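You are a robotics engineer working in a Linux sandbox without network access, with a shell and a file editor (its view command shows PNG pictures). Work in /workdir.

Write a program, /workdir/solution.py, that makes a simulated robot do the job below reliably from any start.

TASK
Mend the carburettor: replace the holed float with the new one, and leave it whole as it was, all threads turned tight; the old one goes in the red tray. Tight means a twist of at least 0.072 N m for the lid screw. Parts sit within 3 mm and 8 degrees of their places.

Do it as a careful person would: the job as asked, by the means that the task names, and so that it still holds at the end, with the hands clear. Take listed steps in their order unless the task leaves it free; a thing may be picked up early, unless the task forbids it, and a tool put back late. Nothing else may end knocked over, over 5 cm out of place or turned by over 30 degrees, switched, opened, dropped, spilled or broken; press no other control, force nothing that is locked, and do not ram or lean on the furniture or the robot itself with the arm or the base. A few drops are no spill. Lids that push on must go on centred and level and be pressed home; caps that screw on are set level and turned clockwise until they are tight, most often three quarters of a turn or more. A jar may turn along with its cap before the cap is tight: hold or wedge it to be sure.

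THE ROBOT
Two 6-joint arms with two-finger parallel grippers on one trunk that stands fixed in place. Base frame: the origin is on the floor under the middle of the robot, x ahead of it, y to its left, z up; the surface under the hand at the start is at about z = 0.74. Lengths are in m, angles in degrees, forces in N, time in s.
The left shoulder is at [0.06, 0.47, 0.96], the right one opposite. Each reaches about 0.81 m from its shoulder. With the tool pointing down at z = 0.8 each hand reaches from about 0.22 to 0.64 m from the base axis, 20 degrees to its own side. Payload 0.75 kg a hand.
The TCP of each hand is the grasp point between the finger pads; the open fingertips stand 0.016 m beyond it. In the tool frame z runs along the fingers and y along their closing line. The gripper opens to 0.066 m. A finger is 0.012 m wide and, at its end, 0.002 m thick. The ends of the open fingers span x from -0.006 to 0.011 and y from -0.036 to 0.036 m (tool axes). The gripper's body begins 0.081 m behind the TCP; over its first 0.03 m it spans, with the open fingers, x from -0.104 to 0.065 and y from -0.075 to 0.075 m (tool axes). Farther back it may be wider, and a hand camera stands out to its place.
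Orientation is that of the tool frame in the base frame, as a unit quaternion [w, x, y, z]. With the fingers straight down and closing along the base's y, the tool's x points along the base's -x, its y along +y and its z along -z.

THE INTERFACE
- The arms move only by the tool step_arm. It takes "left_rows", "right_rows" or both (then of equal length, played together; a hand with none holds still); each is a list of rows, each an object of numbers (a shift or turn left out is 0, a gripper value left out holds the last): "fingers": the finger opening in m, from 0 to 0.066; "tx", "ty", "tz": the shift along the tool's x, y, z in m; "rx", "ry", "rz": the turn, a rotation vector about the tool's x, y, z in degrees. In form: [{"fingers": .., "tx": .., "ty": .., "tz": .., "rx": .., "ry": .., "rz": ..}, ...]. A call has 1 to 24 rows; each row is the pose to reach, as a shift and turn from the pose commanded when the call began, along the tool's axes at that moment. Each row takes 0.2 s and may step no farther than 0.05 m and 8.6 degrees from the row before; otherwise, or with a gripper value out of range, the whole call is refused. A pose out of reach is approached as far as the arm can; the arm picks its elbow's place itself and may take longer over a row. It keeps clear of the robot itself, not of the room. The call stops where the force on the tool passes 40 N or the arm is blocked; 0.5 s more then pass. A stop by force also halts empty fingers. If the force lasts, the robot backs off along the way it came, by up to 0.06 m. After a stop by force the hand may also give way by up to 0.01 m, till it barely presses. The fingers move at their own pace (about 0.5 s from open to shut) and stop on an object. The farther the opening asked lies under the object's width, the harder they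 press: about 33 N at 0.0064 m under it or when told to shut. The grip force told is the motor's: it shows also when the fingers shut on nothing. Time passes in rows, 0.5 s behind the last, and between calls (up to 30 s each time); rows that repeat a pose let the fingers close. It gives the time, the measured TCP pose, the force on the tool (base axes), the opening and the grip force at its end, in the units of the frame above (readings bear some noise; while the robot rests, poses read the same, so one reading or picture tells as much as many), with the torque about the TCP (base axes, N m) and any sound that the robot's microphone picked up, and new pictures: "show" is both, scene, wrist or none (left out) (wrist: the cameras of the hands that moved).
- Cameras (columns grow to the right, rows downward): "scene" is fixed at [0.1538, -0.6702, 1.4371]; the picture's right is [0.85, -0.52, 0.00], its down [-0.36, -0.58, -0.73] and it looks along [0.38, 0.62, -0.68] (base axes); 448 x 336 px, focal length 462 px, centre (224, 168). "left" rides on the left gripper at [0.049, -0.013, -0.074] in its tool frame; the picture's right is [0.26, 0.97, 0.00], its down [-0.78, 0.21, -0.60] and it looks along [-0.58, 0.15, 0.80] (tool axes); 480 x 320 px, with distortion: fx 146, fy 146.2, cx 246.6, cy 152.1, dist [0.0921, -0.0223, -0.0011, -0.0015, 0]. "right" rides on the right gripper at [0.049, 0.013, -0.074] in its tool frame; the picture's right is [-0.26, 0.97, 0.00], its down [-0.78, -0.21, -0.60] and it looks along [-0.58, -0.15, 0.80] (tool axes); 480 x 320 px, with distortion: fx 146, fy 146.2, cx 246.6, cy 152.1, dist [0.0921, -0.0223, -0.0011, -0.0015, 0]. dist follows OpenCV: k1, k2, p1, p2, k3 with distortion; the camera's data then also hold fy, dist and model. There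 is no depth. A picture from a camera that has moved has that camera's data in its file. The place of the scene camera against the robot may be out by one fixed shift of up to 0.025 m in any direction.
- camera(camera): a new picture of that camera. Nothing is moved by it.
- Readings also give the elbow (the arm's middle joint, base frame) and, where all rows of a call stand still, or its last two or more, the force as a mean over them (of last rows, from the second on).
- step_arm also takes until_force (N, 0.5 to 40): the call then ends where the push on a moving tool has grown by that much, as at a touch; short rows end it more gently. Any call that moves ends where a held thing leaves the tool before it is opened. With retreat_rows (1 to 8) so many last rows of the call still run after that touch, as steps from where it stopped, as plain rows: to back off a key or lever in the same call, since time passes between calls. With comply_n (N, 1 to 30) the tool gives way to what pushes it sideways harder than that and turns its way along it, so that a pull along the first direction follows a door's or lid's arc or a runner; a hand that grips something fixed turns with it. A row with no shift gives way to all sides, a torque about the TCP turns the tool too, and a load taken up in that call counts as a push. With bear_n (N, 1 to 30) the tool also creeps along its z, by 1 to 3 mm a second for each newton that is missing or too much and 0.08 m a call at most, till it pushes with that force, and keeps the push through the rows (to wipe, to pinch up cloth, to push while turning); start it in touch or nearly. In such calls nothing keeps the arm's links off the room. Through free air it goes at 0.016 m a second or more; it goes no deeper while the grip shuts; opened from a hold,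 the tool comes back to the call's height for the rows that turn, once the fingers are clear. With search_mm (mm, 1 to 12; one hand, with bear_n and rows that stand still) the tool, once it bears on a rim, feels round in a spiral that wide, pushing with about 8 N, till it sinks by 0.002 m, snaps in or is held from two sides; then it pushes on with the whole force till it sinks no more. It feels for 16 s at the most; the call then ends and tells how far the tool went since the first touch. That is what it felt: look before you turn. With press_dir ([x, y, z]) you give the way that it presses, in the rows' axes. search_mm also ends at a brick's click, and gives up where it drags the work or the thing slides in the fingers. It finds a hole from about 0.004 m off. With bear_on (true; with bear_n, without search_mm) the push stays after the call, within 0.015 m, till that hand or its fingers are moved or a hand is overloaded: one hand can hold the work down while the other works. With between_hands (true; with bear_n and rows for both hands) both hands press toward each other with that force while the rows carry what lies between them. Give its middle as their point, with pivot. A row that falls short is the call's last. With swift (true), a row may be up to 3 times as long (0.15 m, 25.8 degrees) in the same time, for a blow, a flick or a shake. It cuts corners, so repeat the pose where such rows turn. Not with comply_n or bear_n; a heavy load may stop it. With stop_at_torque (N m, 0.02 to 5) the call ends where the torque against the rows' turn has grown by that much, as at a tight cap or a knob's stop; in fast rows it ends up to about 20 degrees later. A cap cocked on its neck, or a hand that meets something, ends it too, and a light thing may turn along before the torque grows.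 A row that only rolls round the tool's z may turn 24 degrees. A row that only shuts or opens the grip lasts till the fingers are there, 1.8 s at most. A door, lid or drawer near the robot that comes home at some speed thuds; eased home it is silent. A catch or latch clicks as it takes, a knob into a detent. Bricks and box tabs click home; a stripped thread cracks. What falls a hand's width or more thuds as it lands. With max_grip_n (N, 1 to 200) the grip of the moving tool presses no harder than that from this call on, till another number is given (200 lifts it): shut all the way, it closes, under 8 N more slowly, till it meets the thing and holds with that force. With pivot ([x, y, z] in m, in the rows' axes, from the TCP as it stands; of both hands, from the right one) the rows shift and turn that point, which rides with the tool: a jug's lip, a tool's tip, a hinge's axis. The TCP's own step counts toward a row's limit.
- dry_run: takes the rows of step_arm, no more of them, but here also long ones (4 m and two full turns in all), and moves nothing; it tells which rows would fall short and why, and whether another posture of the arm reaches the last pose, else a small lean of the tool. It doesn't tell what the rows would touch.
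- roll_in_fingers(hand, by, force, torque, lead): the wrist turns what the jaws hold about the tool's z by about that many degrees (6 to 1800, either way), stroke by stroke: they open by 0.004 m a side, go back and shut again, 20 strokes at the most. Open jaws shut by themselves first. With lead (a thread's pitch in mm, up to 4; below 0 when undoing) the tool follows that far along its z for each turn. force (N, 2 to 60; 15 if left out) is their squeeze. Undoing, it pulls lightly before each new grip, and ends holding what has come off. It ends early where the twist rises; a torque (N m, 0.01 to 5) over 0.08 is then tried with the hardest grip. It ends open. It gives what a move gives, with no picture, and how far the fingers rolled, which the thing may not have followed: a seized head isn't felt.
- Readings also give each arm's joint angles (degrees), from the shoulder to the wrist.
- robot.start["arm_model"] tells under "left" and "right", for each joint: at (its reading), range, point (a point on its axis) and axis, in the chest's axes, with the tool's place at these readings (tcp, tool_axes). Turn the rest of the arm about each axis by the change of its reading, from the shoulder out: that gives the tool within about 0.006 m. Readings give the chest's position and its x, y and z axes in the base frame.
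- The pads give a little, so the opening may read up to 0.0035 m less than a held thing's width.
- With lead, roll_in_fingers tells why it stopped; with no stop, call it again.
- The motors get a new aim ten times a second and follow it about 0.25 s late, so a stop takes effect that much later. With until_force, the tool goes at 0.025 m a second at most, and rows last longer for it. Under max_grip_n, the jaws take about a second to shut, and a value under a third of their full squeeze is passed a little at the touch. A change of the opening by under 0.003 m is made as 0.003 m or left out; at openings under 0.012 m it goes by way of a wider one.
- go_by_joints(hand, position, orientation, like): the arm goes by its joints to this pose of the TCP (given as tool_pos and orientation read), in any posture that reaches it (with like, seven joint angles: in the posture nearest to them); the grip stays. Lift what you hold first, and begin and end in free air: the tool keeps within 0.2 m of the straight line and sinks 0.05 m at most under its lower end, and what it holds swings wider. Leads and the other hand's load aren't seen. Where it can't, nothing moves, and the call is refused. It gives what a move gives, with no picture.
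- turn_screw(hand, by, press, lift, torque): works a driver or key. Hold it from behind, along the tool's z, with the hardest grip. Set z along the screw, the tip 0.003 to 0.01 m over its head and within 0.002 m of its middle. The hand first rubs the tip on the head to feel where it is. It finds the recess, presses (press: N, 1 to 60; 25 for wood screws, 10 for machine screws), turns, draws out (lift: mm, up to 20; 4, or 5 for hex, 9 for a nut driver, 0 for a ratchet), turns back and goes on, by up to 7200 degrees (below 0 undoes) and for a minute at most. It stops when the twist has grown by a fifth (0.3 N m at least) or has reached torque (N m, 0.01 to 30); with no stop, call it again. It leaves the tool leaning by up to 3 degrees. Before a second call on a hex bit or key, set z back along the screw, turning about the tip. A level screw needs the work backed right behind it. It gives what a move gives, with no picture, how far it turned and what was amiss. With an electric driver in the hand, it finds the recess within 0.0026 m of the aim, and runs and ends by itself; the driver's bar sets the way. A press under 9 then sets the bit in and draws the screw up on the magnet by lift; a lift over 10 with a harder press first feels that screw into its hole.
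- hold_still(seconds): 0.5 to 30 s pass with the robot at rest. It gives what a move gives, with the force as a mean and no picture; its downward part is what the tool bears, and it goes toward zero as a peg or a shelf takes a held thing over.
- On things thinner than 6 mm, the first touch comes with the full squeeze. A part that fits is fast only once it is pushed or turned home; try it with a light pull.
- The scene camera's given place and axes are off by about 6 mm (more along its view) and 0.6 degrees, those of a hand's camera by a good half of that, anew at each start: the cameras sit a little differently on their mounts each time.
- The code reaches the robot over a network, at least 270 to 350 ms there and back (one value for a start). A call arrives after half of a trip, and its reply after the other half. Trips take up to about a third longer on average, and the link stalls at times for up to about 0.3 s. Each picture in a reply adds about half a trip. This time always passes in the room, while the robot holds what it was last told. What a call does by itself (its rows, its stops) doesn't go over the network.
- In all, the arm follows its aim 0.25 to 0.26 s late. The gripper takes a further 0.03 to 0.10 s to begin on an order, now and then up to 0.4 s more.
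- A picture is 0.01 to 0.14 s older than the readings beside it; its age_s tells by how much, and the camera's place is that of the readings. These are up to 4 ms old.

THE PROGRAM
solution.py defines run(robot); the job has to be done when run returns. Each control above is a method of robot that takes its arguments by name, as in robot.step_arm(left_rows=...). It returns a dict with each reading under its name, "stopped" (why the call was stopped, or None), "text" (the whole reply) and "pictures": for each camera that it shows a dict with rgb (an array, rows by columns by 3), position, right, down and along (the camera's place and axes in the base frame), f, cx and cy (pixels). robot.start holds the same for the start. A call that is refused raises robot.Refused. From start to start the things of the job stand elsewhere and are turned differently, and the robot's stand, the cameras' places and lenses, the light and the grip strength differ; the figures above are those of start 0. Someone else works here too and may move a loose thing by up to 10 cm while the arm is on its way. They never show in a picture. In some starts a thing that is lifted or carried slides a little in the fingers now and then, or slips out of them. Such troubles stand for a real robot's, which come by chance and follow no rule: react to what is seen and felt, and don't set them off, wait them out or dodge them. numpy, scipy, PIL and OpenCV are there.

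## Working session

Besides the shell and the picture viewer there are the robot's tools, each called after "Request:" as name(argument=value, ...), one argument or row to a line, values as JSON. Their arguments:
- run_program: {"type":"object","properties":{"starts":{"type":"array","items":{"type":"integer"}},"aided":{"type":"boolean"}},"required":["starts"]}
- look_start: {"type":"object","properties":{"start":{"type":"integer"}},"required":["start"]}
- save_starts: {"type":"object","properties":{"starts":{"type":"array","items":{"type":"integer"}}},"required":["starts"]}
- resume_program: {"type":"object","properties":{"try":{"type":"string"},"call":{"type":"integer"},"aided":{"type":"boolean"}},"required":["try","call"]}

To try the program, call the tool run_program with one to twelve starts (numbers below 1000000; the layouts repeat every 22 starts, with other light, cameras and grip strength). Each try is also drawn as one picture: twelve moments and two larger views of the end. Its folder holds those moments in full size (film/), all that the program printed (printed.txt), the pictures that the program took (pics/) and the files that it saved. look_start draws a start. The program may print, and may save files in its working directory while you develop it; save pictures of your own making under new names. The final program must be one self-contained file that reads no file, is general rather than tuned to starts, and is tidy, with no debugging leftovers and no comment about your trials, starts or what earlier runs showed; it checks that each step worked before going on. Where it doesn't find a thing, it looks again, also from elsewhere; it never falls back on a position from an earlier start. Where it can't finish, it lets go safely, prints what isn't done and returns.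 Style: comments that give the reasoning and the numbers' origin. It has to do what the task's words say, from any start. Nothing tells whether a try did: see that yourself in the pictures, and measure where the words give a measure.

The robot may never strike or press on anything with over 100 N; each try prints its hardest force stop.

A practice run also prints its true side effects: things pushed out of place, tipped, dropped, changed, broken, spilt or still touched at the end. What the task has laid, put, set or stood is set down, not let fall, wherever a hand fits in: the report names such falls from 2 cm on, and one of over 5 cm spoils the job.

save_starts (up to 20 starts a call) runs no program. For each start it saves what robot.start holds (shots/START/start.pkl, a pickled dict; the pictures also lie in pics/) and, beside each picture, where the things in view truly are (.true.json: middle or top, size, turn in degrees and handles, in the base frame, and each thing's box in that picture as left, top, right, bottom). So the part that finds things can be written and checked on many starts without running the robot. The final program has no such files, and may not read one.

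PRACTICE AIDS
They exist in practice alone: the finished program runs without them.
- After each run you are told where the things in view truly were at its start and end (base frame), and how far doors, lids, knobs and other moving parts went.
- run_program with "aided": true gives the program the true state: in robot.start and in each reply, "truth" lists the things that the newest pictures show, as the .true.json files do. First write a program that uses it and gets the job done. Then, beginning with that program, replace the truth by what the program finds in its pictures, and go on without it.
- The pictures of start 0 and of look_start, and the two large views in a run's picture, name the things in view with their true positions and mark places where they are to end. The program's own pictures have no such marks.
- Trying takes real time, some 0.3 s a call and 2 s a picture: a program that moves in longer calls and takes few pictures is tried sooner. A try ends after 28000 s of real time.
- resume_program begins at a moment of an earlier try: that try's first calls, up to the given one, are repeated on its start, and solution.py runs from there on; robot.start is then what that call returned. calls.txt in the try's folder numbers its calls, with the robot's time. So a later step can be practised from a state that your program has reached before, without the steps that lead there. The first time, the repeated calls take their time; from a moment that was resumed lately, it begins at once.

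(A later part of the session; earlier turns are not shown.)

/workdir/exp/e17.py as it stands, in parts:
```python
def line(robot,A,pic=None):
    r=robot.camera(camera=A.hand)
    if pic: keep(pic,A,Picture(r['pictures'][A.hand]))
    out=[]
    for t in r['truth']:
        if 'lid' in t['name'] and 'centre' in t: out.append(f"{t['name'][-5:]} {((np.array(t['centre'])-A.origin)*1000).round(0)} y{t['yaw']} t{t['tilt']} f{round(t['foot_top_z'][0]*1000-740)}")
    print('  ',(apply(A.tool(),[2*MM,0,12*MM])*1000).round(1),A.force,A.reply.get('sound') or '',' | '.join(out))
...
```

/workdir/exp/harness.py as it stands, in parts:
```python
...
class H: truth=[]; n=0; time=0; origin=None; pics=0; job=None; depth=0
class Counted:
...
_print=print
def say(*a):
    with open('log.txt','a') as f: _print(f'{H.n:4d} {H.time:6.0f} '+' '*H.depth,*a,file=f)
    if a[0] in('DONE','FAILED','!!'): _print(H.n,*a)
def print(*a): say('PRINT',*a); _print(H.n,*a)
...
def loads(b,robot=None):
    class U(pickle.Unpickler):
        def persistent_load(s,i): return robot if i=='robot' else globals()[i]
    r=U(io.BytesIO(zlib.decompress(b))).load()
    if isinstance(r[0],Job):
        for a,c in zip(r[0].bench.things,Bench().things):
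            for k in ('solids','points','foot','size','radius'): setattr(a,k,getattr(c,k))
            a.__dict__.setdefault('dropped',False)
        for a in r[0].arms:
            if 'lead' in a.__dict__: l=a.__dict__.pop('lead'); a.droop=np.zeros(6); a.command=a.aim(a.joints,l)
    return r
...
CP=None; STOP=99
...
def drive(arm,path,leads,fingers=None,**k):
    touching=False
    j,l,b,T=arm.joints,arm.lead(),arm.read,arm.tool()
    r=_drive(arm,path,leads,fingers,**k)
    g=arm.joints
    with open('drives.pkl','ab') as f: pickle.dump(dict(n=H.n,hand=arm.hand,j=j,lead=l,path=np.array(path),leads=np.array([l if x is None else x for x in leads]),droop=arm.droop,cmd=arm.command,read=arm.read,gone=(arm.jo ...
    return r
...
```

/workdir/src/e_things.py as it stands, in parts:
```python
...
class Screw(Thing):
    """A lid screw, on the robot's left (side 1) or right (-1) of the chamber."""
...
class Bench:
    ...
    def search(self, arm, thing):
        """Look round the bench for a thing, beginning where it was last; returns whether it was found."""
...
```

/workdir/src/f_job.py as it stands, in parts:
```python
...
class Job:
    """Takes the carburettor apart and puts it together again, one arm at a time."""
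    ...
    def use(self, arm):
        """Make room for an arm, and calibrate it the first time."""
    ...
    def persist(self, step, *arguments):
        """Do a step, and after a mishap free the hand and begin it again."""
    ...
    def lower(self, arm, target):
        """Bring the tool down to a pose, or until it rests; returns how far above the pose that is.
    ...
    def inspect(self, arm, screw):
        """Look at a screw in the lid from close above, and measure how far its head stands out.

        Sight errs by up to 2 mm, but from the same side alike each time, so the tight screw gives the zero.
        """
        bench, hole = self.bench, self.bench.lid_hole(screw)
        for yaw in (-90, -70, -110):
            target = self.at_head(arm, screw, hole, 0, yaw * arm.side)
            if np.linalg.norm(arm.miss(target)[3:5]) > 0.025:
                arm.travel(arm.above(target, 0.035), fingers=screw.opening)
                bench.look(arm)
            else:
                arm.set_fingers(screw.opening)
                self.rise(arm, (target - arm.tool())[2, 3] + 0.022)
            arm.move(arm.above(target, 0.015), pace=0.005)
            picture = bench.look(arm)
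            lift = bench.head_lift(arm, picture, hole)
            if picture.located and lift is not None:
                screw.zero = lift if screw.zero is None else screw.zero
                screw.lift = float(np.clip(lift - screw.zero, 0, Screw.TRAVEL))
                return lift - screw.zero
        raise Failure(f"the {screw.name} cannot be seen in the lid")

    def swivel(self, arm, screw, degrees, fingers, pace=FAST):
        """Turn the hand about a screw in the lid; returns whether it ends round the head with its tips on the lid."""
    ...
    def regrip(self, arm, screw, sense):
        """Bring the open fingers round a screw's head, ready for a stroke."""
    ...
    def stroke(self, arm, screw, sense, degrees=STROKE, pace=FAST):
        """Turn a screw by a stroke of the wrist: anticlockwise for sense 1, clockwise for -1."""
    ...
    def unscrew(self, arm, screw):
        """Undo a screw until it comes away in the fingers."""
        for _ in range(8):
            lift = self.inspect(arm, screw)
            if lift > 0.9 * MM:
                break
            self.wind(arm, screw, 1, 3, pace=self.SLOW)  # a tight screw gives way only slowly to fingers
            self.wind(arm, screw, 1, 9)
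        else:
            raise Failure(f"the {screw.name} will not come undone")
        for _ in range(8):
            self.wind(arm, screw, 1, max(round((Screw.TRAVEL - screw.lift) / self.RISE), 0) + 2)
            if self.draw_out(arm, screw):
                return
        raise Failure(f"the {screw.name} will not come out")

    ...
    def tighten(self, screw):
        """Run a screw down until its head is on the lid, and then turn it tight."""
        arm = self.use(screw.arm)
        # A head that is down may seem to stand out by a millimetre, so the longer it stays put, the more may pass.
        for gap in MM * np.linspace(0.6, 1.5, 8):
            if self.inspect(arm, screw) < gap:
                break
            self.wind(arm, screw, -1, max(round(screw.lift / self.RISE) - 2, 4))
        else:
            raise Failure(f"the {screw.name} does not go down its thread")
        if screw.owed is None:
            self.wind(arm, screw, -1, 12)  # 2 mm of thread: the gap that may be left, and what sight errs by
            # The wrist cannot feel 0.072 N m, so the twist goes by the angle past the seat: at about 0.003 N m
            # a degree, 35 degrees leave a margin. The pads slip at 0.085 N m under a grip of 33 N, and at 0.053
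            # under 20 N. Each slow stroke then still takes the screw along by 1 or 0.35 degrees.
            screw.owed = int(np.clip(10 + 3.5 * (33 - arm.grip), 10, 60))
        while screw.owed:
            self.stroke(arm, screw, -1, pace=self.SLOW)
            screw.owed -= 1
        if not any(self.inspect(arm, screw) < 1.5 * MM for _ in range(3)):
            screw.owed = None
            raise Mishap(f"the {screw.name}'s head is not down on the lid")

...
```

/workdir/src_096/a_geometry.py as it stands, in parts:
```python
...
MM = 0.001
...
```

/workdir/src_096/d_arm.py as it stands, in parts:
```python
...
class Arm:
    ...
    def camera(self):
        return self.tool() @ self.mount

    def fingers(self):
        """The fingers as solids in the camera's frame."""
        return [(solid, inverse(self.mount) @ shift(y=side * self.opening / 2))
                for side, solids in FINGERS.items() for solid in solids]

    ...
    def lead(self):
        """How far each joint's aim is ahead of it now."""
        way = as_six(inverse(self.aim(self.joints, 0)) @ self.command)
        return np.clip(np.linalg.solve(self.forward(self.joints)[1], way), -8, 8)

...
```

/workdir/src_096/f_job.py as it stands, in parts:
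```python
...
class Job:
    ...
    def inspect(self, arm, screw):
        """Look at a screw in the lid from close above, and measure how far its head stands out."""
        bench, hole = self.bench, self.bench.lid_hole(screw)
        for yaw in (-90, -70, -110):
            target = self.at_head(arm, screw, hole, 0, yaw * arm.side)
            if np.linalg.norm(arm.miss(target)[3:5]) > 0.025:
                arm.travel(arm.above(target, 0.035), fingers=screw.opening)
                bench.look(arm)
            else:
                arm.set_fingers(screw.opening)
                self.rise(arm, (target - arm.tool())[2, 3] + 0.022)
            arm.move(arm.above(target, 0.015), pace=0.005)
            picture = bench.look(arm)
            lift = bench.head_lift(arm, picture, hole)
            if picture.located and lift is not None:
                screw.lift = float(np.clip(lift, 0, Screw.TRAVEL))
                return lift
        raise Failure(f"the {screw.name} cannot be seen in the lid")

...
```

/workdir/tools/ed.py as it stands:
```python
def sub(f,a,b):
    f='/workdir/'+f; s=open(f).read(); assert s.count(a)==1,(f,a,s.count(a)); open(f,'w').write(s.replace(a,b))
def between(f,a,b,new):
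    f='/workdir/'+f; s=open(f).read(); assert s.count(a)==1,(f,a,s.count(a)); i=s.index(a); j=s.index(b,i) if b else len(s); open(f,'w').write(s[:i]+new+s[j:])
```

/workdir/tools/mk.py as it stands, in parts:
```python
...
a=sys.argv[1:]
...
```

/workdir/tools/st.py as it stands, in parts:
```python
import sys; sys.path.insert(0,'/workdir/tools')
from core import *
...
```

```bash
cd /workdir && ls -la exp/*.py | awk '{print $8,$9}' | sort | tr '\n' ' '; cat exp/n4.py; cat exp/e33.py | head -70; cat tools/mk.py; cat exp/cyc.py; sed -n 150,200p exp/harness.py
```

```text
00:28 exp/e1.py 00:28 exp/lib.py 00:33 exp/e2.py 01:13 exp/e3.py 01:31 exp/e4.py 01:38 exp/e5.py 01:45 exp/e6.py 02:11 exp/e7.py 02:12 exp/strn.py 02:26 exp/cyc.py 02:48 exp/e8.py 03:03 exp/e9.py 03:20 exp/dbg.py 03:20 exp/e10.py 03:43 exp/drop.py 03:51 exp/e11.py 04:05 exp/e12.py 04:12 exp/e13.py 04:47 exp/e14.py 05:32 exp/e15.py 05:34 exp/harness.py 05:45 exp/e16.py 06:05 exp/e17.py 06:22 exp/e18.py 06:28 exp/e19.py 06:37 exp/e20.py 06:42 exp/e21.py 07:21 exp/e22.py 07:21 exp/e22base.py 07:41 exp/e23.py 08:06 exp/e24.py 08:06 exp/sb.py 08:16 exp/e25.py 08:29 exp/e26.py 08:31 exp/e27.py 08:34 exp/e28.py 08:39 exp/e29.py 08:39 exp/sd.py 08:43 exp/e30.py 08:46 exp/e31.py 08:51 exp/e32.py 09:04 exp/e33.py 10:42 exp/vdrive.py 10:53 exp/peek.py 13:34 exp/bear.py 13:49 exp/ring.py 13:53 exp/ik.py 15:20 exp/harness_052.py 15:20 exp/lidx.py 16:20 exp/harness_053.py 22:12 exp/n1.py 22:14 exp/n2.py 23:01 exp/n3.py 23:26 exp/n4.py 23:30 exp/n5.py 23:44 exp/pk.py 
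def run(robot):
    robot=Counted(robot); job=Job(robot); arm=job.arms[0]; job.park(job.arms[1])
    np.set_printoptions(precision=2,suppress=True,linewidth=250)
    P=np.array([0.43,-0.02,0.14])
    arm.travel(arm.within_reach(hand_pose(P+(0,0,.04),90))); arm.move(hand_pose(P,90),pace=.005)
    def seq(name,rows,n=14,**o):
        J=[arm.joints]; t=H.time
        for k in range(n):
            arm.play(rows(k),**o); J.append(arm.joints)
        J=np.array(J); say(name,o,round((H.time-t)/n,1)); 
        for k in (1,2,4): say('  ',k,' '.join(f'{x:4.1f}' for x in J[1:,k]-J[0,k]))
    for o in ({},dict(comply_n=30),dict(until_force=40),dict(swift=True),dict(stop_at_torque=5)):
        try:
            seq('roll 3 alt',lambda k:[{'rz':3.0*(-1)**k}],**o)
            seq('3mm z alt',lambda k:[{'tz':3e-3*(-1)**k,'rz':1.0*(-1)**k}],**o)
        except robot.Refused as e: say(o,e)
def run(robot):
    robot=Counted(robot); A,B=begin(robot)
    P=np.array([3,0,14])*MM; S=np.array([0,-31*MM])
    T=lambda z,yaw=90: at(0,-31,z,yaw)@shift(x=-3*MM)
    A.move(T(130),fingers=.016); A.move(T(100)); see(A,'s0'); go(A,T(89)); see(A,'s1')
    checkpoint('at',robot,[A,B])
    def ready(yaw):
        y=yaw_of(A.tool()@DOWN)
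        A.swivel(P,S,yaw-y+.01,.014); ok=A.settle(T(86.7,yaw),1*MM,.35*MM)
        if not ok: print('unsettled',show(A.tool()))
    def go1(deg,grip,pace,look=True,**o):
        r=A.swivel(P,S,deg,0,pace=pace,max_grip_n=grip,**o)
        a=tyaw(robot,A) if look else None
        print(deg,pace,'w',A.opening,A.grip,'z',round(A.tool()[2,3]*1000,1),r['time'],r.get('sound'),r['right_wrist_torque'][2],a)
        return a
    print(tyaw(robot,A))
    for k in range(12):
        ready(50); a=go1(80,20,4)
        if a and abs(a[0][0]+90)>40: break
    for k in range(4): ready(130); go1(-80,20,20)
    for k in range(20): ready(130); go1(-80,20,4,k%2==1)
    for k in range(10):
        ready(130)
        for j in range(4): go1(-20,20,1,j==3 and k%2==1)
import sys,glob,base64
s=''.join(open(f).read() for f in sorted(glob.glob('/workdir/src/*.py')))
a=sys.argv[1:]
if a!=['final']:
    s+=open('/workdir/exp/harness.py').read()
    for x in a:
        if x.endswith('.st'): s+=f"CP={base64.b64encode(open(x,'rb').read())!r}\n"
        elif '=' in x: s+=x+'\n'
        else: s+=open(f'/workdir/exp/{x}.py').read()
open('/workdir/solution.py','w').write(s); compile(s,'s','exec')

def run(robot):
    robot=Counted(robot)
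    job,k0,H.n,H.origin=loads(base64.b64decode(CP),robot)
    s=job.bench.screws[SIDE>0]
    try:
        for k in range(NC):
            say('===== in',k); job.persist(job.put_back,s)
            say('===== out',k); job.persist(job.take_out,s)
        say('DONE')
    except (Failure,robot.Refused) as e: say('FAILED',repr(e)); say(traceback.format_exc()[-900:])
def tug(j,arm,s,d):
    z=arm.tool(); r=_tug(j,arm,s,d); say('tug',d,r,(arm.tool()-z)[:3,3]*1000,arm.force); return r
Job.tug=tug
```

```bash
cd /workdir && cat > tools/t27.py <<'E'
import re,glob,sys,numpy as np
rows=[]
W=lambda a:(a+180)%360-180
for f in sorted(glob.glob('runs/*/log.txt')):
    n=int(f.split('/')[1][:3])
    if n<int(sys.argv[1]): continue
    s=open(f).read()
    for k,kp,kt,name in ((1,8,9,'R'),(2,7,10,'L')):
        u=re.search(rf'===== {k} .*?(?======|DONE|$)',s,re.S)
        p=re.search(rf'===== {kp} .*?(?======|DONE|$)',s,re.S); t=re.search(rf'===== {kt} .*?(?======|DONE|$)',s,re.S)
        if not p or not t or not u: continue
        ys=[(a[0].strip()[0],int((float(a[1])+90)%360)) for a in re.findall(r'( lift|wound) .*true y(\S+)',u[0])]
        h=re.findall(r'hold .*true y(\S+)',p[0]); l=re.findall(r' lift .*true y(\S+)',p[0])
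        w=re.findall(r'wound (\S+).*true y(\S+)',t[0]); e=re.findall(r' lift .*true y(\S+)',t[0])
        if h and l and w and e:
            h,l,g,w,e=float(h[-1]),float(l[-1]),float(w[-1][0]),float(w[-1][1]),float(e[-1])
            rows.append((g,f.split('/')[1],name,W(h-w),W(h-e),' '.join(f'{a}{b}' for a,b in ys[1:])))
for r in sorted(rows): print(*r)
E
./py tools/t27.py 88 | head -70
```

```text
20.3 097_start127 L 0.0 7.0 l3 w5 l187 w90 l156
20.5 097_start127 R -12.0 0.0 w230 l290
20.9 093_start111 L -5.0 -1.0 w3 l4 l7 w10 l221
20.9 093_start96 L 4.0 21.0 w5 l132
21.0 093_start96 R -4.0 10.0 w259 l317
21.2 093_start111 R -9.0 -2.0 w142 l202 w102 l164 l242
21.3 088_start94 R -10.0 1.0 w233 l298
21.5 088_start94 L -11.0 -1.0 w4 l8 w59 l130
24.0 093_start98 L -2.0 5.0 w5 l35 l219
24.1 093_start98 R -6.0 6.0 w249 l315
25.7 088_start101 R -5.0 5.0 w262 l330
25.7 088_start93 L 5.0 18.0 w6 l304
25.9 093_start90 L 0.0 18.0 w5 l134 w37 l99
26.0 088_start99 L -4.0 3.0 w5 l133
26.0 088_start99 R -6.0 4.0 l86 w262 l328
26.1 088_start101 L -10.0 -1.0 w4 l233 w136 l199
26.4 093_start90 R -3.0 10.0 w250 l326
26.6 088_start93 R -7.0 5.0 w260 l260 l323
26.6 093_start106 L 1.0 14.0 w227 l293
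26.6 093_start106 R -5.0 6.0 w258 l325
26.7 088_start95 L 1.0 8.0 l3 w4 l231 w134 l197
26.9 096_start115 R -5.0 31.0 w262 l324 w269
27.0 096_start115 L 2.0 23.0 w234 l301
27.3 088_start95 R -7.0 1.0 w235 l295
27.7 088_start102 R -3.0 22.0 w259 l325
28.3 088_start102 L 3.0 20.0 w13 l84
28.9 088_start100 L -5.0 0.0 w5 l220
28.9 096_start100 L 5.0 11.0 w5 l219
28.9 096_start100 R -3.0 6.0 w262 l327
29.1 088_start100 R -6.0 3.0 w257 l324
30.1 093_start89 L 9.0 27.0 w56 l107
30.4 093_start89 R 3.0 33.0 w261 l325
30.7 097_start125 L 8.0 21.0 w16 l85 w54
30.9 097_start125 R 0.0 9.0 w259 l325
31.5 097_start129 L 12.0 24.0 l0 w22 l93
31.6 097_start129 R -1.0 26.0 w264 l331
32.0 096_start119 R 2.0 11.0 w263 l328
32.3 096_start119 L 10.0 22.0 w55 l119
32.4 093_start104 R 9.0 19.0 w262 l328
32.5 097_start134 L 14.0 24.0 l55 w144 l216
32.6 088_start105 R 0.0 7.0 w261 l325 w237 l298
32.6 088_start92 L 8.0 12.0 w262 l327
32.6 093_start117 L 3.0 9.0 w6 l40
32.6 096_start116 R -2.0 5.0 w261 l325
32.6 096_start122 L 2.0 7.0 w6 l42
32.6 097_start126 L 3.0 10.0 w7 l39
32.6 097_start132 L 1.0 11.0 l0 w69 l141
32.6 097_start137 L -8.0 -2.0 w6 l6 l31 w357
32.7 088_start92 R 1.0 6.0 w261 l325
32.7 093_start107 L 9.0 19.0 w6 l20
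32.7 093_start107 R 5.0 22.0 w261 l319 l300 w266
32.7 096_start123 L -11.0 -6.0 w6 l42
32.7 097_start135 L 10.0 21.0 w57 l123
32.8 088_start105 L 5.0 9.0 w54 l118
32.8 088_start97 R -2.0 5.0 w262 l325
32.8 093_start117 R -4.0 2.0 w260 l284
32.8 096_start110 L 0.0 4.0 w6 l45 w18
32.8 096_start113 R -1.0 6.0 w263 l328 l233 l23
32.8 096_start114 R 23.0 42.0 w263 l330
32.8 096_start124 L 12.0 22.0 w104 l169
32.8 097_start134 R -1.0 7.0 w262 l349 l331
32.8 097_start135 R 17.0 35.0 w263 l330
32.8 097_start137 R -3.0 3.0 w259 l324 w281
32.9 093_start104 L -1.0 7.0 w8 l61
32.9 093_start91 L 14.0 22.0 w57 l127 w101
32.9 096_start121 L 12.0 23.0 w104 l175
32.9 096_start123 R -4.0 2.0 w252 l315 w277
32.9 097_start136 L 10.0 20.0 w54 l123 w82
33.0 088_start88 R -4.0 1.0 w262 l322
33.0 088_start97 L 10.0 17.0 w141 l208
```

```bash
cd /workdir && cat > /tmp/e2.py <<'E'
import sys; sys.path.insert(0,'/workdir/tools')
from ed import *
sub('src/f_job.py','''        """Look at a screw in the lid from close above, and measure how far its head stands out.

        Sight errs by up to 2 mm, but from the same side alike each time, so the tight screw gives the zero.
        """
''','''        """Look at a screw in the lid from close above, and measure how far its head stands out."""
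''')
sub('src/f_job.py','''                screw.zero = lift if screw.zero is None else screw.zero
                screw.lift = float(np.clip(lift - screw.zero, 0, Screw.TRAVEL))
                return lift - screw.zero
''','''                lift -= screw.zero or 0.0
                screw.lift = float(np.clip(lift, 0, Screw.TRAVEL))
                return lift
''')
sub('src/f_job.py','''        """Undo a screw until it comes away in the fingers."""
''','''        """Undo a screw until it comes away in the fingers."""
        if screw.zero is None:  # sight errs by up to 2 mm, but much alike each time
            screw.zero = np.median([self.inspect(arm, screw) for _ in range(3)])
''')
sub('src/f_job.py','MM * np.linspace(0.6, 1.5, 8)','MM * np.linspace(0.7, 2, 8)')
sub('src/f_job.py','self.inspect(arm, screw) < 1.5 * MM for','self.inspect(arm, screw) < 2 * MM for')
E
python /tmp/e2.py
cat > exp/tw1.py <<'E'

def ty(job,s):
    s.arm.robot.camera(camera=s.arm.hand)
    ts=[t for t in H.truth if t['name']=='lid screw' and 'centre' in t]
    return [(round((t['centre'][1]-H.origin[1])*1000),t['yaw']) for t in ts]
def run(robot):
    robot=Counted(robot)
    job,k0,H.n,H.origin=loads(base64.b64decode(CP),robot)
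    R,L=job.bench.screws
    L.owed=None
    job.persist(job.tighten,L)
    for s in (R,L,R,L):
        arm=job.use(s.arm); job.inspect(arm,s); _print(s.name,ty(job,s))
        for k in range(3):
            job.stroke(arm,s,-1); _print('  fast',H.reply[arm.hand+'_wrist_torque'],ty(job,s))
        for k in range(3):
            job.stroke(arm,s,-1,pace=4); _print('  slow',H.reply[arm.hand+'_wrist_torque'],ty(job,s))
    for s in (L,R):
        arm=job.use(s.arm); job.inspect(arm,s); _print('undo',s.name,ty(job,s))
        for k in range(4):
            job.stroke(arm,s,1,pace=4); _print('  slow',H.reply[arm.hand+'_wrist_torque'],ty(job,s))
E
ls runs/097_start126/cp*; python tools/mk.py runs/097_start126/cp10_*.st tw1
```

```text
runs/097_start126/cp00_0.st
runs/097_start126/cp01_39.st
runs/097_start126/cp02_111.st
runs/097_start126/cp03_198.st
runs/097_start126/cp04_233.st
runs/097_start126/cp05_255.st
runs/097_start126/cp06_324.st
runs/097_start126/cp07_348.st
runs/097_start126/cp08_375.st
runs/097_start126/cp09_405.st
runs/097_start126/cp10_500.st
```

Request:
resume_program(
  try="097_start126",
  call=500,
  aided=true,
)

```text
start 126: the program ran to its end; ended at 1693 s after 237 calls; force stops 0; side effects: cb lid is still touched; cb screw1 is still touched; picture: runs/098_start126/film.png
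truly, at the start (base frame, m): new float middle [0.548, 0.018, 0.766], turned -157.0 degrees; float chamber lid middle [0.483, -0.14, 0.821], turned -90.0 degrees; red tray top [0.389, -0.006, 0.744], turned -1.0 degrees; red tray middle [0.389, -0.006, 0.751], turned 179.0 degrees; cross screwdriver middle [0.365, -0.177, 0.755], turned 61.0 degrees; screw block middle [0.505, -0.255, 0.746], turned -81.0 degrees; finned head middle [0.398, -0.5, 0.755], turned -90.0 degrees; carburettor leaflet middle [0.734, -0.154, 0.873], turned -95.0 degrees
truly, at the end (base frame, m): new float middle [0.484, -0.139, 0.795], turned 171.0 degrees; float chamber lid middle [0.483, -0.14, 0.821], turned -90.0 degrees; lid screw middle [0.483, -0.171, 0.806], turned 93.0 degrees; holed float middle [0.388, -0.001, 0.77], turned -77.0 degrees; red tray top [0.389, -0.006, 0.744], turned -1.0 degrees; screw block middle [0.505, -0.253, 0.746], turned -82.0 degrees; cross screwdriver middle [0.365, -0.177, 0.755], turned 61.0 degrees; red tray middle [0.389, -0.006, 0.751], turned 179.0 degrees; carburettor leaflet middle [0.734, -0.154, 0.873], turned -95.0 degrees
right screw [(31, -149.0), (-31, 90.0)]
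  fast [-0.09, 0.09, 0.17] [(-31, 90.0)]
  fast [-0.09, 0.17, 0.12] [(-31, 90.0)]
  fast [-0.01, 0.12, 0.18] [(-31, 90.0)]
  slow [-0.14, 0.21, 0.14] [(-31, 89.0)]
  slow [-0.12, 0.2, 0.14] [(-31, 89.0)]
  slow [0.07, -0.01, 0.13] [(-31, 88.0)]
left screw [(31, -148.0), (-31, 88.0)]
  fast [0.07, -0.03, 0.15] [(31, -149.0), (-31, 88.0)]
  fast [0.01, 0.0, 0.18] [(31, -149.0), (-31, 88.0)]
  fast [0.03, -0.07, 0.15] [(31, -149.0), (-31, 88.0)]
  slow [-0.2, 0.13, 0.19] [(31, -150.0), (-31, 89.0)]
  slow [-0.08, -0.03, 0.11] [(31, -151.0), (-31, 89.0)]
  slow [-0.04, 0.07, 0.17] [(31, -151.0), (-31, 89.0)]
right screw [(31, -151.0), (-31, 89.0)]
  fast [-0.09, 0.15, 0.14] [(-31, 88.0)]
  fast [0.07, -0.06, 0.14] [(-31, 87.0)]
  fast [-0.11, 0.04, 0.19] [(-31, 87.0)]
  slow [-0.07, 0.21, 0.14] [(-31, 86.0)]
  slow [0.02, -0.02, 0.14] [(-31, 85.0)]
  slow [-0.16, 0.01, 0.15] [(-31, 85.0)]
left screw [(31, -151.0), (-31, 85.0)]
  fast [-0.02, -0.02, 0.21] [(31, -151.0), (-31, 85.0)]
  fast [-0.15, 0.09, 0.17] [(31, -151.0), (-31, 85.0)]
  fast [-0.09, 0.15, 0.15] [(31, -151.0), (-31, 85.0)]
  slow [-0.12, -0.13, 0.16] [(31, -151.0), (-31, 85.0)]
  slow [-0.03, 0.17, 0.13] [(31, -152.0), (-31, 85.0)]
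  slow [0.05, -0.06, 0.1] [(31, -153.0), (-31, 85.0)]
undo left screw [(31, -153.0), (-31, 85.0)]
  slow [0.11, -0.1, -0.1] [(31, -149.0), (-31, 85.0)]
  slow [-0.01, -0.11, -0.12] [(31, -123.0), (-31, 85.0)]
  slow [0.0, -0.15, -0.09] [(31, -34.0), (-31, 85.0)]
  slow [-0.01, -0.04, -0.11] [(31, 54.0), (-31, 85.0)]
undo right screw [(31, 54.0), (-31, 85.0)]
  slow [-0.09, -0.09, -0.13] [(-31, 87.0)]
  slow [-0.04, 0.02, -0.13] [(-31, 89.0)]
  slow [-0.1, -0.05, -0.12] [(-31, 91.0)]
  slow [-0.09, -0.05, -0.1] [(-31, 93.0)]
```

```bash
cd /workdir && python - <<'E'
import sys; sys.path.insert(0,'/workdir/tools')
from ed import *
sub('exp/harness.py',"f=r[arm.hand+'_ft_force'],k=k)","f=r[arm.hand+'_ft_force'],k=k,tq=r[arm.hand+'_wrist_torque'],fingers=fingers,opening=arm.opening,grip=arm.grip)")
sub('exp/harness.py',"a.__dict__.setdefault('dropped',False)","a.__dict__.setdefault('dropped',False); a.__dict__.setdefault('zero',0.0)")
E
cat > exp/tw2.py <<'E'

def ty(job,s):
    s.arm.robot.camera(camera=s.arm.hand)
    ts=[t for t in H.truth if t['name']=='lid screw' and 'centre' in t and abs((t['centre'][1]-H.origin[1])*1000-31*s.side)<5]
    return ts[0]['yaw'] if ts else None
def tq(arm): return H.reply[arm.hand+'_wrist_torque'][2]
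def run(robot):
    robot=Counted(robot)
    job,k0,H.n,H.origin=loads(base64.b64decode(CP),robot)
    for s in job.bench.screws:
        arm=job.use(s.arm); job.inspect(arm,s); y=ty(job,s); tot=0; say('screw',s.name,y)
        def note(tag):
            nonlocal y,tot
            t=[tq(arm)]; lag=arm.lead()[5]
            for k in range(4): t.append(robot.hold_still(seconds=.5)[arm.hand+'_wrist_torque'][2])
            n=ty(job,s)
            if n is not None: tot+=(y-n+90)%360-90; y=n
            say('TQ',tag,tot,round(lag,2),*t)
        while tot<1650:
            job.stroke(arm,s,-1); note('fast')
        job.stroke(arm,s,-1,degrees=max(1735-tot,8)); note('fast')
        job.regrip(arm,s,-1)
        for k in range(22): job.swivel(arm,s,-4,0,4); note('step')
        for k in range(8): job.stroke(arm,s,-1); note('fast')
        for k in range(8): job.stroke(arm,s,-1,pace=4); note('slow')
E
python tools/mk.py runs/097_start126/cp09_*.st tw2
```

```text
(no output)
```

Request:
resume_program(
  try="097_start126",
  call=405,
  aided=true,
)

```text
start 126: the program ran to its end; ended at 2029 s after 785 calls; force stops 0; side effects: cb lid is still touched; cb screw0 is still touched; picture: runs/099_start126/film.png
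truly, at the start (base frame, m): new float middle [0.548, 0.018, 0.766], turned -157.0 degrees; float chamber lid middle [0.483, -0.14, 0.821], turned -90.0 degrees; red tray top [0.389, -0.006, 0.744], turned -1.0 degrees; red tray middle [0.389, -0.006, 0.751], turned 179.0 degrees; cross screwdriver middle [0.365, -0.177, 0.755], turned 61.0 degrees; screw block middle [0.505, -0.255, 0.746], turned -81.0 degrees; finned head middle [0.398, -0.5, 0.755], turned -90.0 degrees; carburettor leaflet middle [0.734, -0.154, 0.873], turned -95.0 degrees
truly, at the end (base frame, m): new float middle [0.484, -0.139, 0.795], turned 171.0 degrees; float chamber lid middle [0.483, -0.14, 0.821], turned -91.0 degrees; lid screw middle [0.483, -0.109, 0.806], turned -147.0 degrees; lid screw middle [0.483, -0.171, 0.806], turned 91.0 degrees; holed float middle [0.388, -0.001, 0.77], turned -77.0 degrees; red tray top [0.389, -0.006, 0.744], turned -1.0 degrees; red tray middle [0.389, -0.006, 0.751], turned 179.0 degrees; cross screwdriver middle [0.365, -0.177, 0.755], turned 61.0 degrees; screw block middle [0.505, -0.253, 0.746], turned -82.0 degrees; carburettor leaflet middle [0.734, -0.154, 0.873], turned -95.0 degrees
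```

```bash
cd /workdir && cat > tools/t28.py <<'E'
import sys,re,numpy as np
for l in open(f'runs/{sys.argv[1]}/log.txt'):
    w=l.split()
    if w[2]=='TQ':
        t=np.array(w[6:],float); print(w[3],w[4],'lag',w[5],'first',t[0],'mean %.3f'%t.mean(),'sd %.3f'%t.std())
    elif w[2] in('screw','!!'): print(l.strip())
E
./py tools/t28.py 099_start126
```

```text
410    860  screw right screw 82.0
fast 87.0 lag 0.37 first 0.08 mean 0.074 sd 0.010
fast 173.0 lag 0.68 first 0.09 mean 0.078 sd 0.016
fast 261.0 lag 0.79 first 0.14 mean 0.108 sd 0.025
fast 348.0 lag 0.56 first 0.07 mean 0.094 sd 0.019
fast 436.0 lag 0.6 first 0.07 mean 0.084 sd 0.010
fast 524.0 lag 0.6 first 0.15 mean 0.118 sd 0.026
fast 610.0 lag 0.37 first 0.13 mean 0.084 sd 0.032
fast 697.0 lag 0.63 first 0.12 mean 0.096 sd 0.015
fast 783.0 lag 0.37 first 0.09 mean 0.090 sd 0.019
fast 870.0 lag 0.56 first 0.08 mean 0.100 sd 0.011
fast 957.0 lag 0.11 first 0.11 mean 0.092 sd 0.017
fast 1045.0 lag 0.26 first 0.1 mean 0.106 sd 0.008
fast 1132.0 lag 0.36 first 0.12 mean 0.102 sd 0.021
fast 1220.0 lag 0.35 first 0.08 mean 0.088 sd 0.017
fast 1308.0 lag 0.46 first 0.07 mean 0.090 sd 0.014
fast 1396.0 lag 0.69 first 0.09 mean 0.086 sd 0.016
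fast 1485.0 lag 0.22 first 0.09 mean 0.106 sd 0.016
fast 1573.0 lag 0.68 first 0.12 mean 0.112 sd 0.019
fast 1661.0 lag 0.54 first 0.07 mean 0.080 sd 0.026
fast 1735.0 lag 0.58 first 0.1 mean 0.100 sd 0.006
step 1739.0 lag 0.55 first 0.08 mean 0.084 sd 0.014
step 1743.0 lag 0.11 first 0.09 mean 0.060 sd 0.026
step 1747.0 lag 0.2 first 0.09 mean 0.070 sd 0.018
step 1751.0 lag -0.03 first 0.12 mean 0.086 sd 0.017
step 1755.0 lag 0.31 first 0.11 mean 0.094 sd 0.014
step 1759.0 lag 0.21 first 0.11 mean 0.090 sd 0.011
step 1763.0 lag 0.31 first 0.13 mean 0.096 sd 0.021
step 1767.0 lag 0.39 first 0.12 mean 0.096 sd 0.017
step 1770.0 lag 0.41 first 0.12 mean 0.096 sd 0.021
step 1774.0 lag 0.43 first 0.12 mean 0.100 sd 0.019
step 1777.0 lag 0.4 first 0.11 mean 0.084 sd 0.028
step 1778.0 lag 0.1 first 0.13 mean 0.098 sd 0.017
step 1779.0 lag 0.46 first 0.16 mean 0.136 sd 0.016
step 1780.0 lag 0.24 first 0.14 mean 0.094 sd 0.027
step 1780.0 lag 0.53 first 0.1 mean 0.078 sd 0.023
step 1780.0 lag 0.59 first 0.12 mean 0.108 sd 0.012
step 1780.0 lag 0.58 first 0.14 mean 0.100 sd 0.037
step 1781.0 lag 0.62 first 0.17 mean 0.118 sd 0.032
step 1781.0 lag 0.7 first 0.14 mean 0.120 sd 0.021
step 1781.0 lag 0.62 first 0.2 mean 0.140 sd 0.032
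step 1781.0 lag 0.44 first 0.15 mean 0.124 sd 0.024
step 1782.0 lag 0.73 first 0.13 mean 0.124 sd 0.029
fast 1783.0 lag 0.27 first 0.13 mean 0.094 sd 0.022
fast 1784.0 lag 0.56 first 0.16 mean 0.120 sd 0.021
fast 1785.0 lag 0.36 first 0.14 mean 0.112 sd 0.020
fast 1785.0 lag 0.73 first 0.17 mean 0.124 sd 0.027
fast 1785.0 lag 0.34 first 0.16 mean 0.116 sd 0.023
fast 1786.0 lag 0.53 first 0.15 mean 0.136 sd 0.014
fast 1786.0 lag 0.57 first 0.12 mean 0.120 sd 0.011
fast 1787.0 lag 0.69 first 0.17 mean 0.120 sd 0.033
slow 1788.0 lag 0.1 first 0.03 mean 0.024 sd 0.015
slow 1788.0 lag 0.73 first 0.19 mean 0.142 sd 0.028
slow 1789.0 lag 0.77 first 0.14 mean 0.108 sd 0.025
slow 1790.0 lag 0.52 first 0.13 mean 0.098 sd 0.024
slow 1791.0 lag 0.48 first 0.14 mean 0.110 sd 0.024
slow 1791.0 lag 0.24 first 0.13 mean 0.086 sd 0.026
slow 1792.0 lag 0.56 first 0.18 mean 0.136 sd 0.029
slow 1792.0 lag 0.27 first 0.12 mean 0.114 sd 0.014
803   1448  screw left screw -152.0
fast 88.0 lag 0.12 first 0.08 mean 0.080 sd 0.006
fast 176.0 lag 0.41 first 0.11 mean 0.112 sd 0.023
fast 266.0 lag 0.6 first 0.09 mean 0.094 sd 0.010
fast 356.0 lag 0.19 first 0.11 mean 0.076 sd 0.019
fast 445.0 lag 0.52 first 0.08 mean 0.078 sd 0.021
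fast 534.0 lag 0.59 first 0.11 mean 0.106 sd 0.014
fast 625.0 lag 0.64 first 0.1 mean 0.098 sd 0.004
fast 713.0 lag 0.82 first 0.11 mean 0.098 sd 0.023
fast 803.0 lag 0.21 first 0.11 mean 0.086 sd 0.015
fast 892.0 lag 0.49 first 0.08 mean 0.104 sd 0.014
fast 980.0 lag 0.54 first 0.1 mean 0.112 sd 0.019
fast 1069.0 lag 0.37 first 0.08 mean 0.096 sd 0.021
fast 1157.0 lag 0.44 first 0.09 mean 0.090 sd 0.013
fast 1245.0 lag 0.27 first 0.08 mean 0.088 sd 0.013
fast 1332.0 lag 0.5 first 0.06 mean 0.082 sd 0.024
fast 1420.0 lag 0.8 first 0.09 mean 0.092 sd 0.013
fast 1507.0 lag 0.58 first 0.08 mean 0.066 sd 0.022
fast 1594.0 lag 0.52 first 0.08 mean 0.084 sd 0.008
fast 1681.0 lag 0.5 first 0.11 mean 0.082 sd 0.019
fast 1735.0 lag 0.42 first 0.1 mean 0.080 sd 0.026
step 1739.0 lag 0.25 first 0.05 mean 0.056 sd 0.021
step 1742.0 lag 0.49 first 0.13 mean 0.110 sd 0.014
step 1746.0 lag 0.42 first 0.06 mean 0.078 sd 0.021
step 1750.0 lag 0.7 first 0.11 mean 0.094 sd 0.019
step 1754.0 lag 0.57 first 0.15 mean 0.118 sd 0.019
step 1757.0 lag 0.57 first 0.11 mean 0.088 sd 0.025
step 1761.0 lag 0.65 first 0.12 mean 0.090 sd 0.023
step 1765.0 lag 0.76 first 0.09 mean 0.086 sd 0.005
step 1768.0 lag 0.38 first 0.09 mean 0.090 sd 0.017
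step 1772.0 lag 0.51 first 0.11 mean 0.114 sd 0.024
step 1776.0 lag 0.42 first 0.14 mean 0.102 sd 0.029
step 1779.0 lag 0.65 first 0.14 mean 0.102 sd 0.029
step 1780.0 lag 0.47 first 0.1 mean 0.084 sd 0.028
step 1780.0 lag 0.45 first 0.13 mean 0.094 sd 0.021
step 1780.0 lag 0.53 first 0.14 mean 0.100 sd 0.021
step 1780.0 lag 0.47 first 0.15 mean 0.092 sd 0.034
step 1781.0 lag 0.26 first 0.13 mean 0.092 sd 0.020
step 1781.0 lag 0.17 first 0.13 mean 0.112 sd 0.016
step 1781.0 lag 0.53 first 0.11 mean 0.118 sd 0.022
step 1782.0 lag 0.69 first 0.16 mean 0.130 sd 0.033
step 1783.0 lag 0.59 first 0.16 mean 0.126 sd 0.027
step 1783.0 lag 0.62 first 0.16 mean 0.116 sd 0.030
fast 1785.0 lag 0.56 first 0.22 mean 0.140 sd 0.047
fast 1786.0 lag 0.36 first 0.13 mean 0.110 sd 0.031
fast 1787.0 lag 0.67 first 0.16 mean 0.124 sd 0.021
fast 1787.0 lag 0.64 first 0.18 mean 0.126 sd 0.029
fast 1788.0 lag 0.25 first 0.12 mean 0.126 sd 0.022
fast 1789.0 lag 0.42 first 0.16 mean 0.130 sd 0.025
fast 1789.0 lag 0.47 first 0.18 mean 0.116 sd 0.033
fast 1789.0 lag 0.6 first 0.18 mean 0.124 sd 0.034
slow 1790.0 lag 0.7 first 0.2 mean 0.146 sd 0.029
slow 1791.0 lag 0.46 first 0.18 mean 0.130 sd 0.026
slow 1792.0 lag 0.42 first 0.17 mean 0.132 sd 0.042
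slow 1793.0 lag 0.47 first 0.15 mean 0.128 sd 0.023
slow 1793.0 lag 0.5 first 0.17 mean 0.118 sd 0.029
slow 1794.0 lag 0.27 first 0.16 mean 0.124 sd 0.026
slow 1795.0 lag 0.5 first 0.17 mean 0.128 sd 0.021
slow 1795.0 lag 0.47 first 0.17 mean 0.120 sd 0.026
```

```bash
cd /workdir; grep -h "!!" runs/*/log.txt | awk '{$1="";$2="";print}' | cut -c1-60 | sed 's/[0-9]\+/N/g' | sort | uniq -c | sort -rn | head; grep -n "def tighten" -A26 src/f_job.py
cat > exp/tw3.py <<'E'

def ty(job,s):
    s.arm.robot.camera(camera=s.arm.hand)
    ts=[t for t in H.truth if t['name']=='lid screw' and 'centre' in t and abs((t['centre'][1]-H.origin[1])*1000-31*s.side)<5]
    return ts[0]['yaw'] if ts else None
_tighten=Job.tighten
def tighten(job,s):
    _tighten(job,s)
    say('MORE',s.name,0,ty(job,s))
    for k in range(3):
        for j in range(10): job.stroke(s.arm,s,-1,pace=job.SLOW)
        say('MORE',s.name,10*k+10,ty(job,s))
Job.tighten=tighten
E
python tools/mk.py tw3
```

```text
      9   !! None stopped in row N (right hand): the held thing left
      8   !! None stopped in row N (left hand): the held thing left 
      5   !! None stopped in row N (right hand): the force on the to
      2   !! None stopped in row N (right hand): the held thing lef
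      1   !! None stopped in row N (right hand): the force on the t
      1   !! None stopped in row N (left hand): the held thing left
      1   !! None stopped in row N (left hand): the force on the too
595:    def tighten(self, screw):
596-        """Run a screw down until its head is on the lid, and then turn it tight."""
597-        arm = self.use(screw.arm)
598-        # A head that is down may seem to stand out by a millimetre, so the longer it stays put, the more may pass.
599-        for gap in MM * np.linspace(0.7, 2, 8):
600-            if self.inspect(arm, screw) < gap:
601-                break
602-            self.wind(arm, screw, -1, max(round(screw.lift / self.RISE) - 2, 4))
603-        else:
604-            raise Failure(f"the {screw.name} does not go down its thread")
605-        if screw.owed is None:
606-            self.wind(arm, screw, -1, 12)  # 2 mm of thread: the gap that may be left, and what sight errs by
607-            # The wrist cannot feel 0.072 N m, so the twist goes by the angle past the seat: at about 0.003 N m
608-            # a degree, 35 degrees leave a margin. The pads slip at 0.085 N m under a grip of 33 N, and at 0.053
609-            # under 20 N. Each slow stroke then still takes the screw along by 1 or 0.35 degrees.
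610-            screw.owed = int(np.clip(10 + 3.5 * (33 - arm.grip), 10, 60))
611-        while screw.owed:
612-            self.stroke(arm, screw, -1, pace=self.SLOW)
613-            screw.owed -= 1
614-        if not any(self.inspect(arm, screw) < 2 * MM for _ in range(3)):
615-            screw.owed = None
616-            raise Mishap(f"the {screw.name}'s head is not down on the lid")
617-
618-    # -- steps
619-
620-    def remove_lid(self):
621-        self.move_aside(self.bench.lid, [])
```

```bash
cd /workdir && python - <<'E'
import sys; sys.path.insert(0,'/workdir/tools')
from ed import *
sub('exp/harness.py',"            return r\n        return f\n","""            for line in str(r.get('text','')).split('\\n'):
                if len(line)<300 and any(w in line.lower() for w in ('sound','crack','thud','click','heard','microphone')): say('!!',line)
            return r
        return f
""")
E
python tools/mk.py tw3
```

```text
(no output)
```

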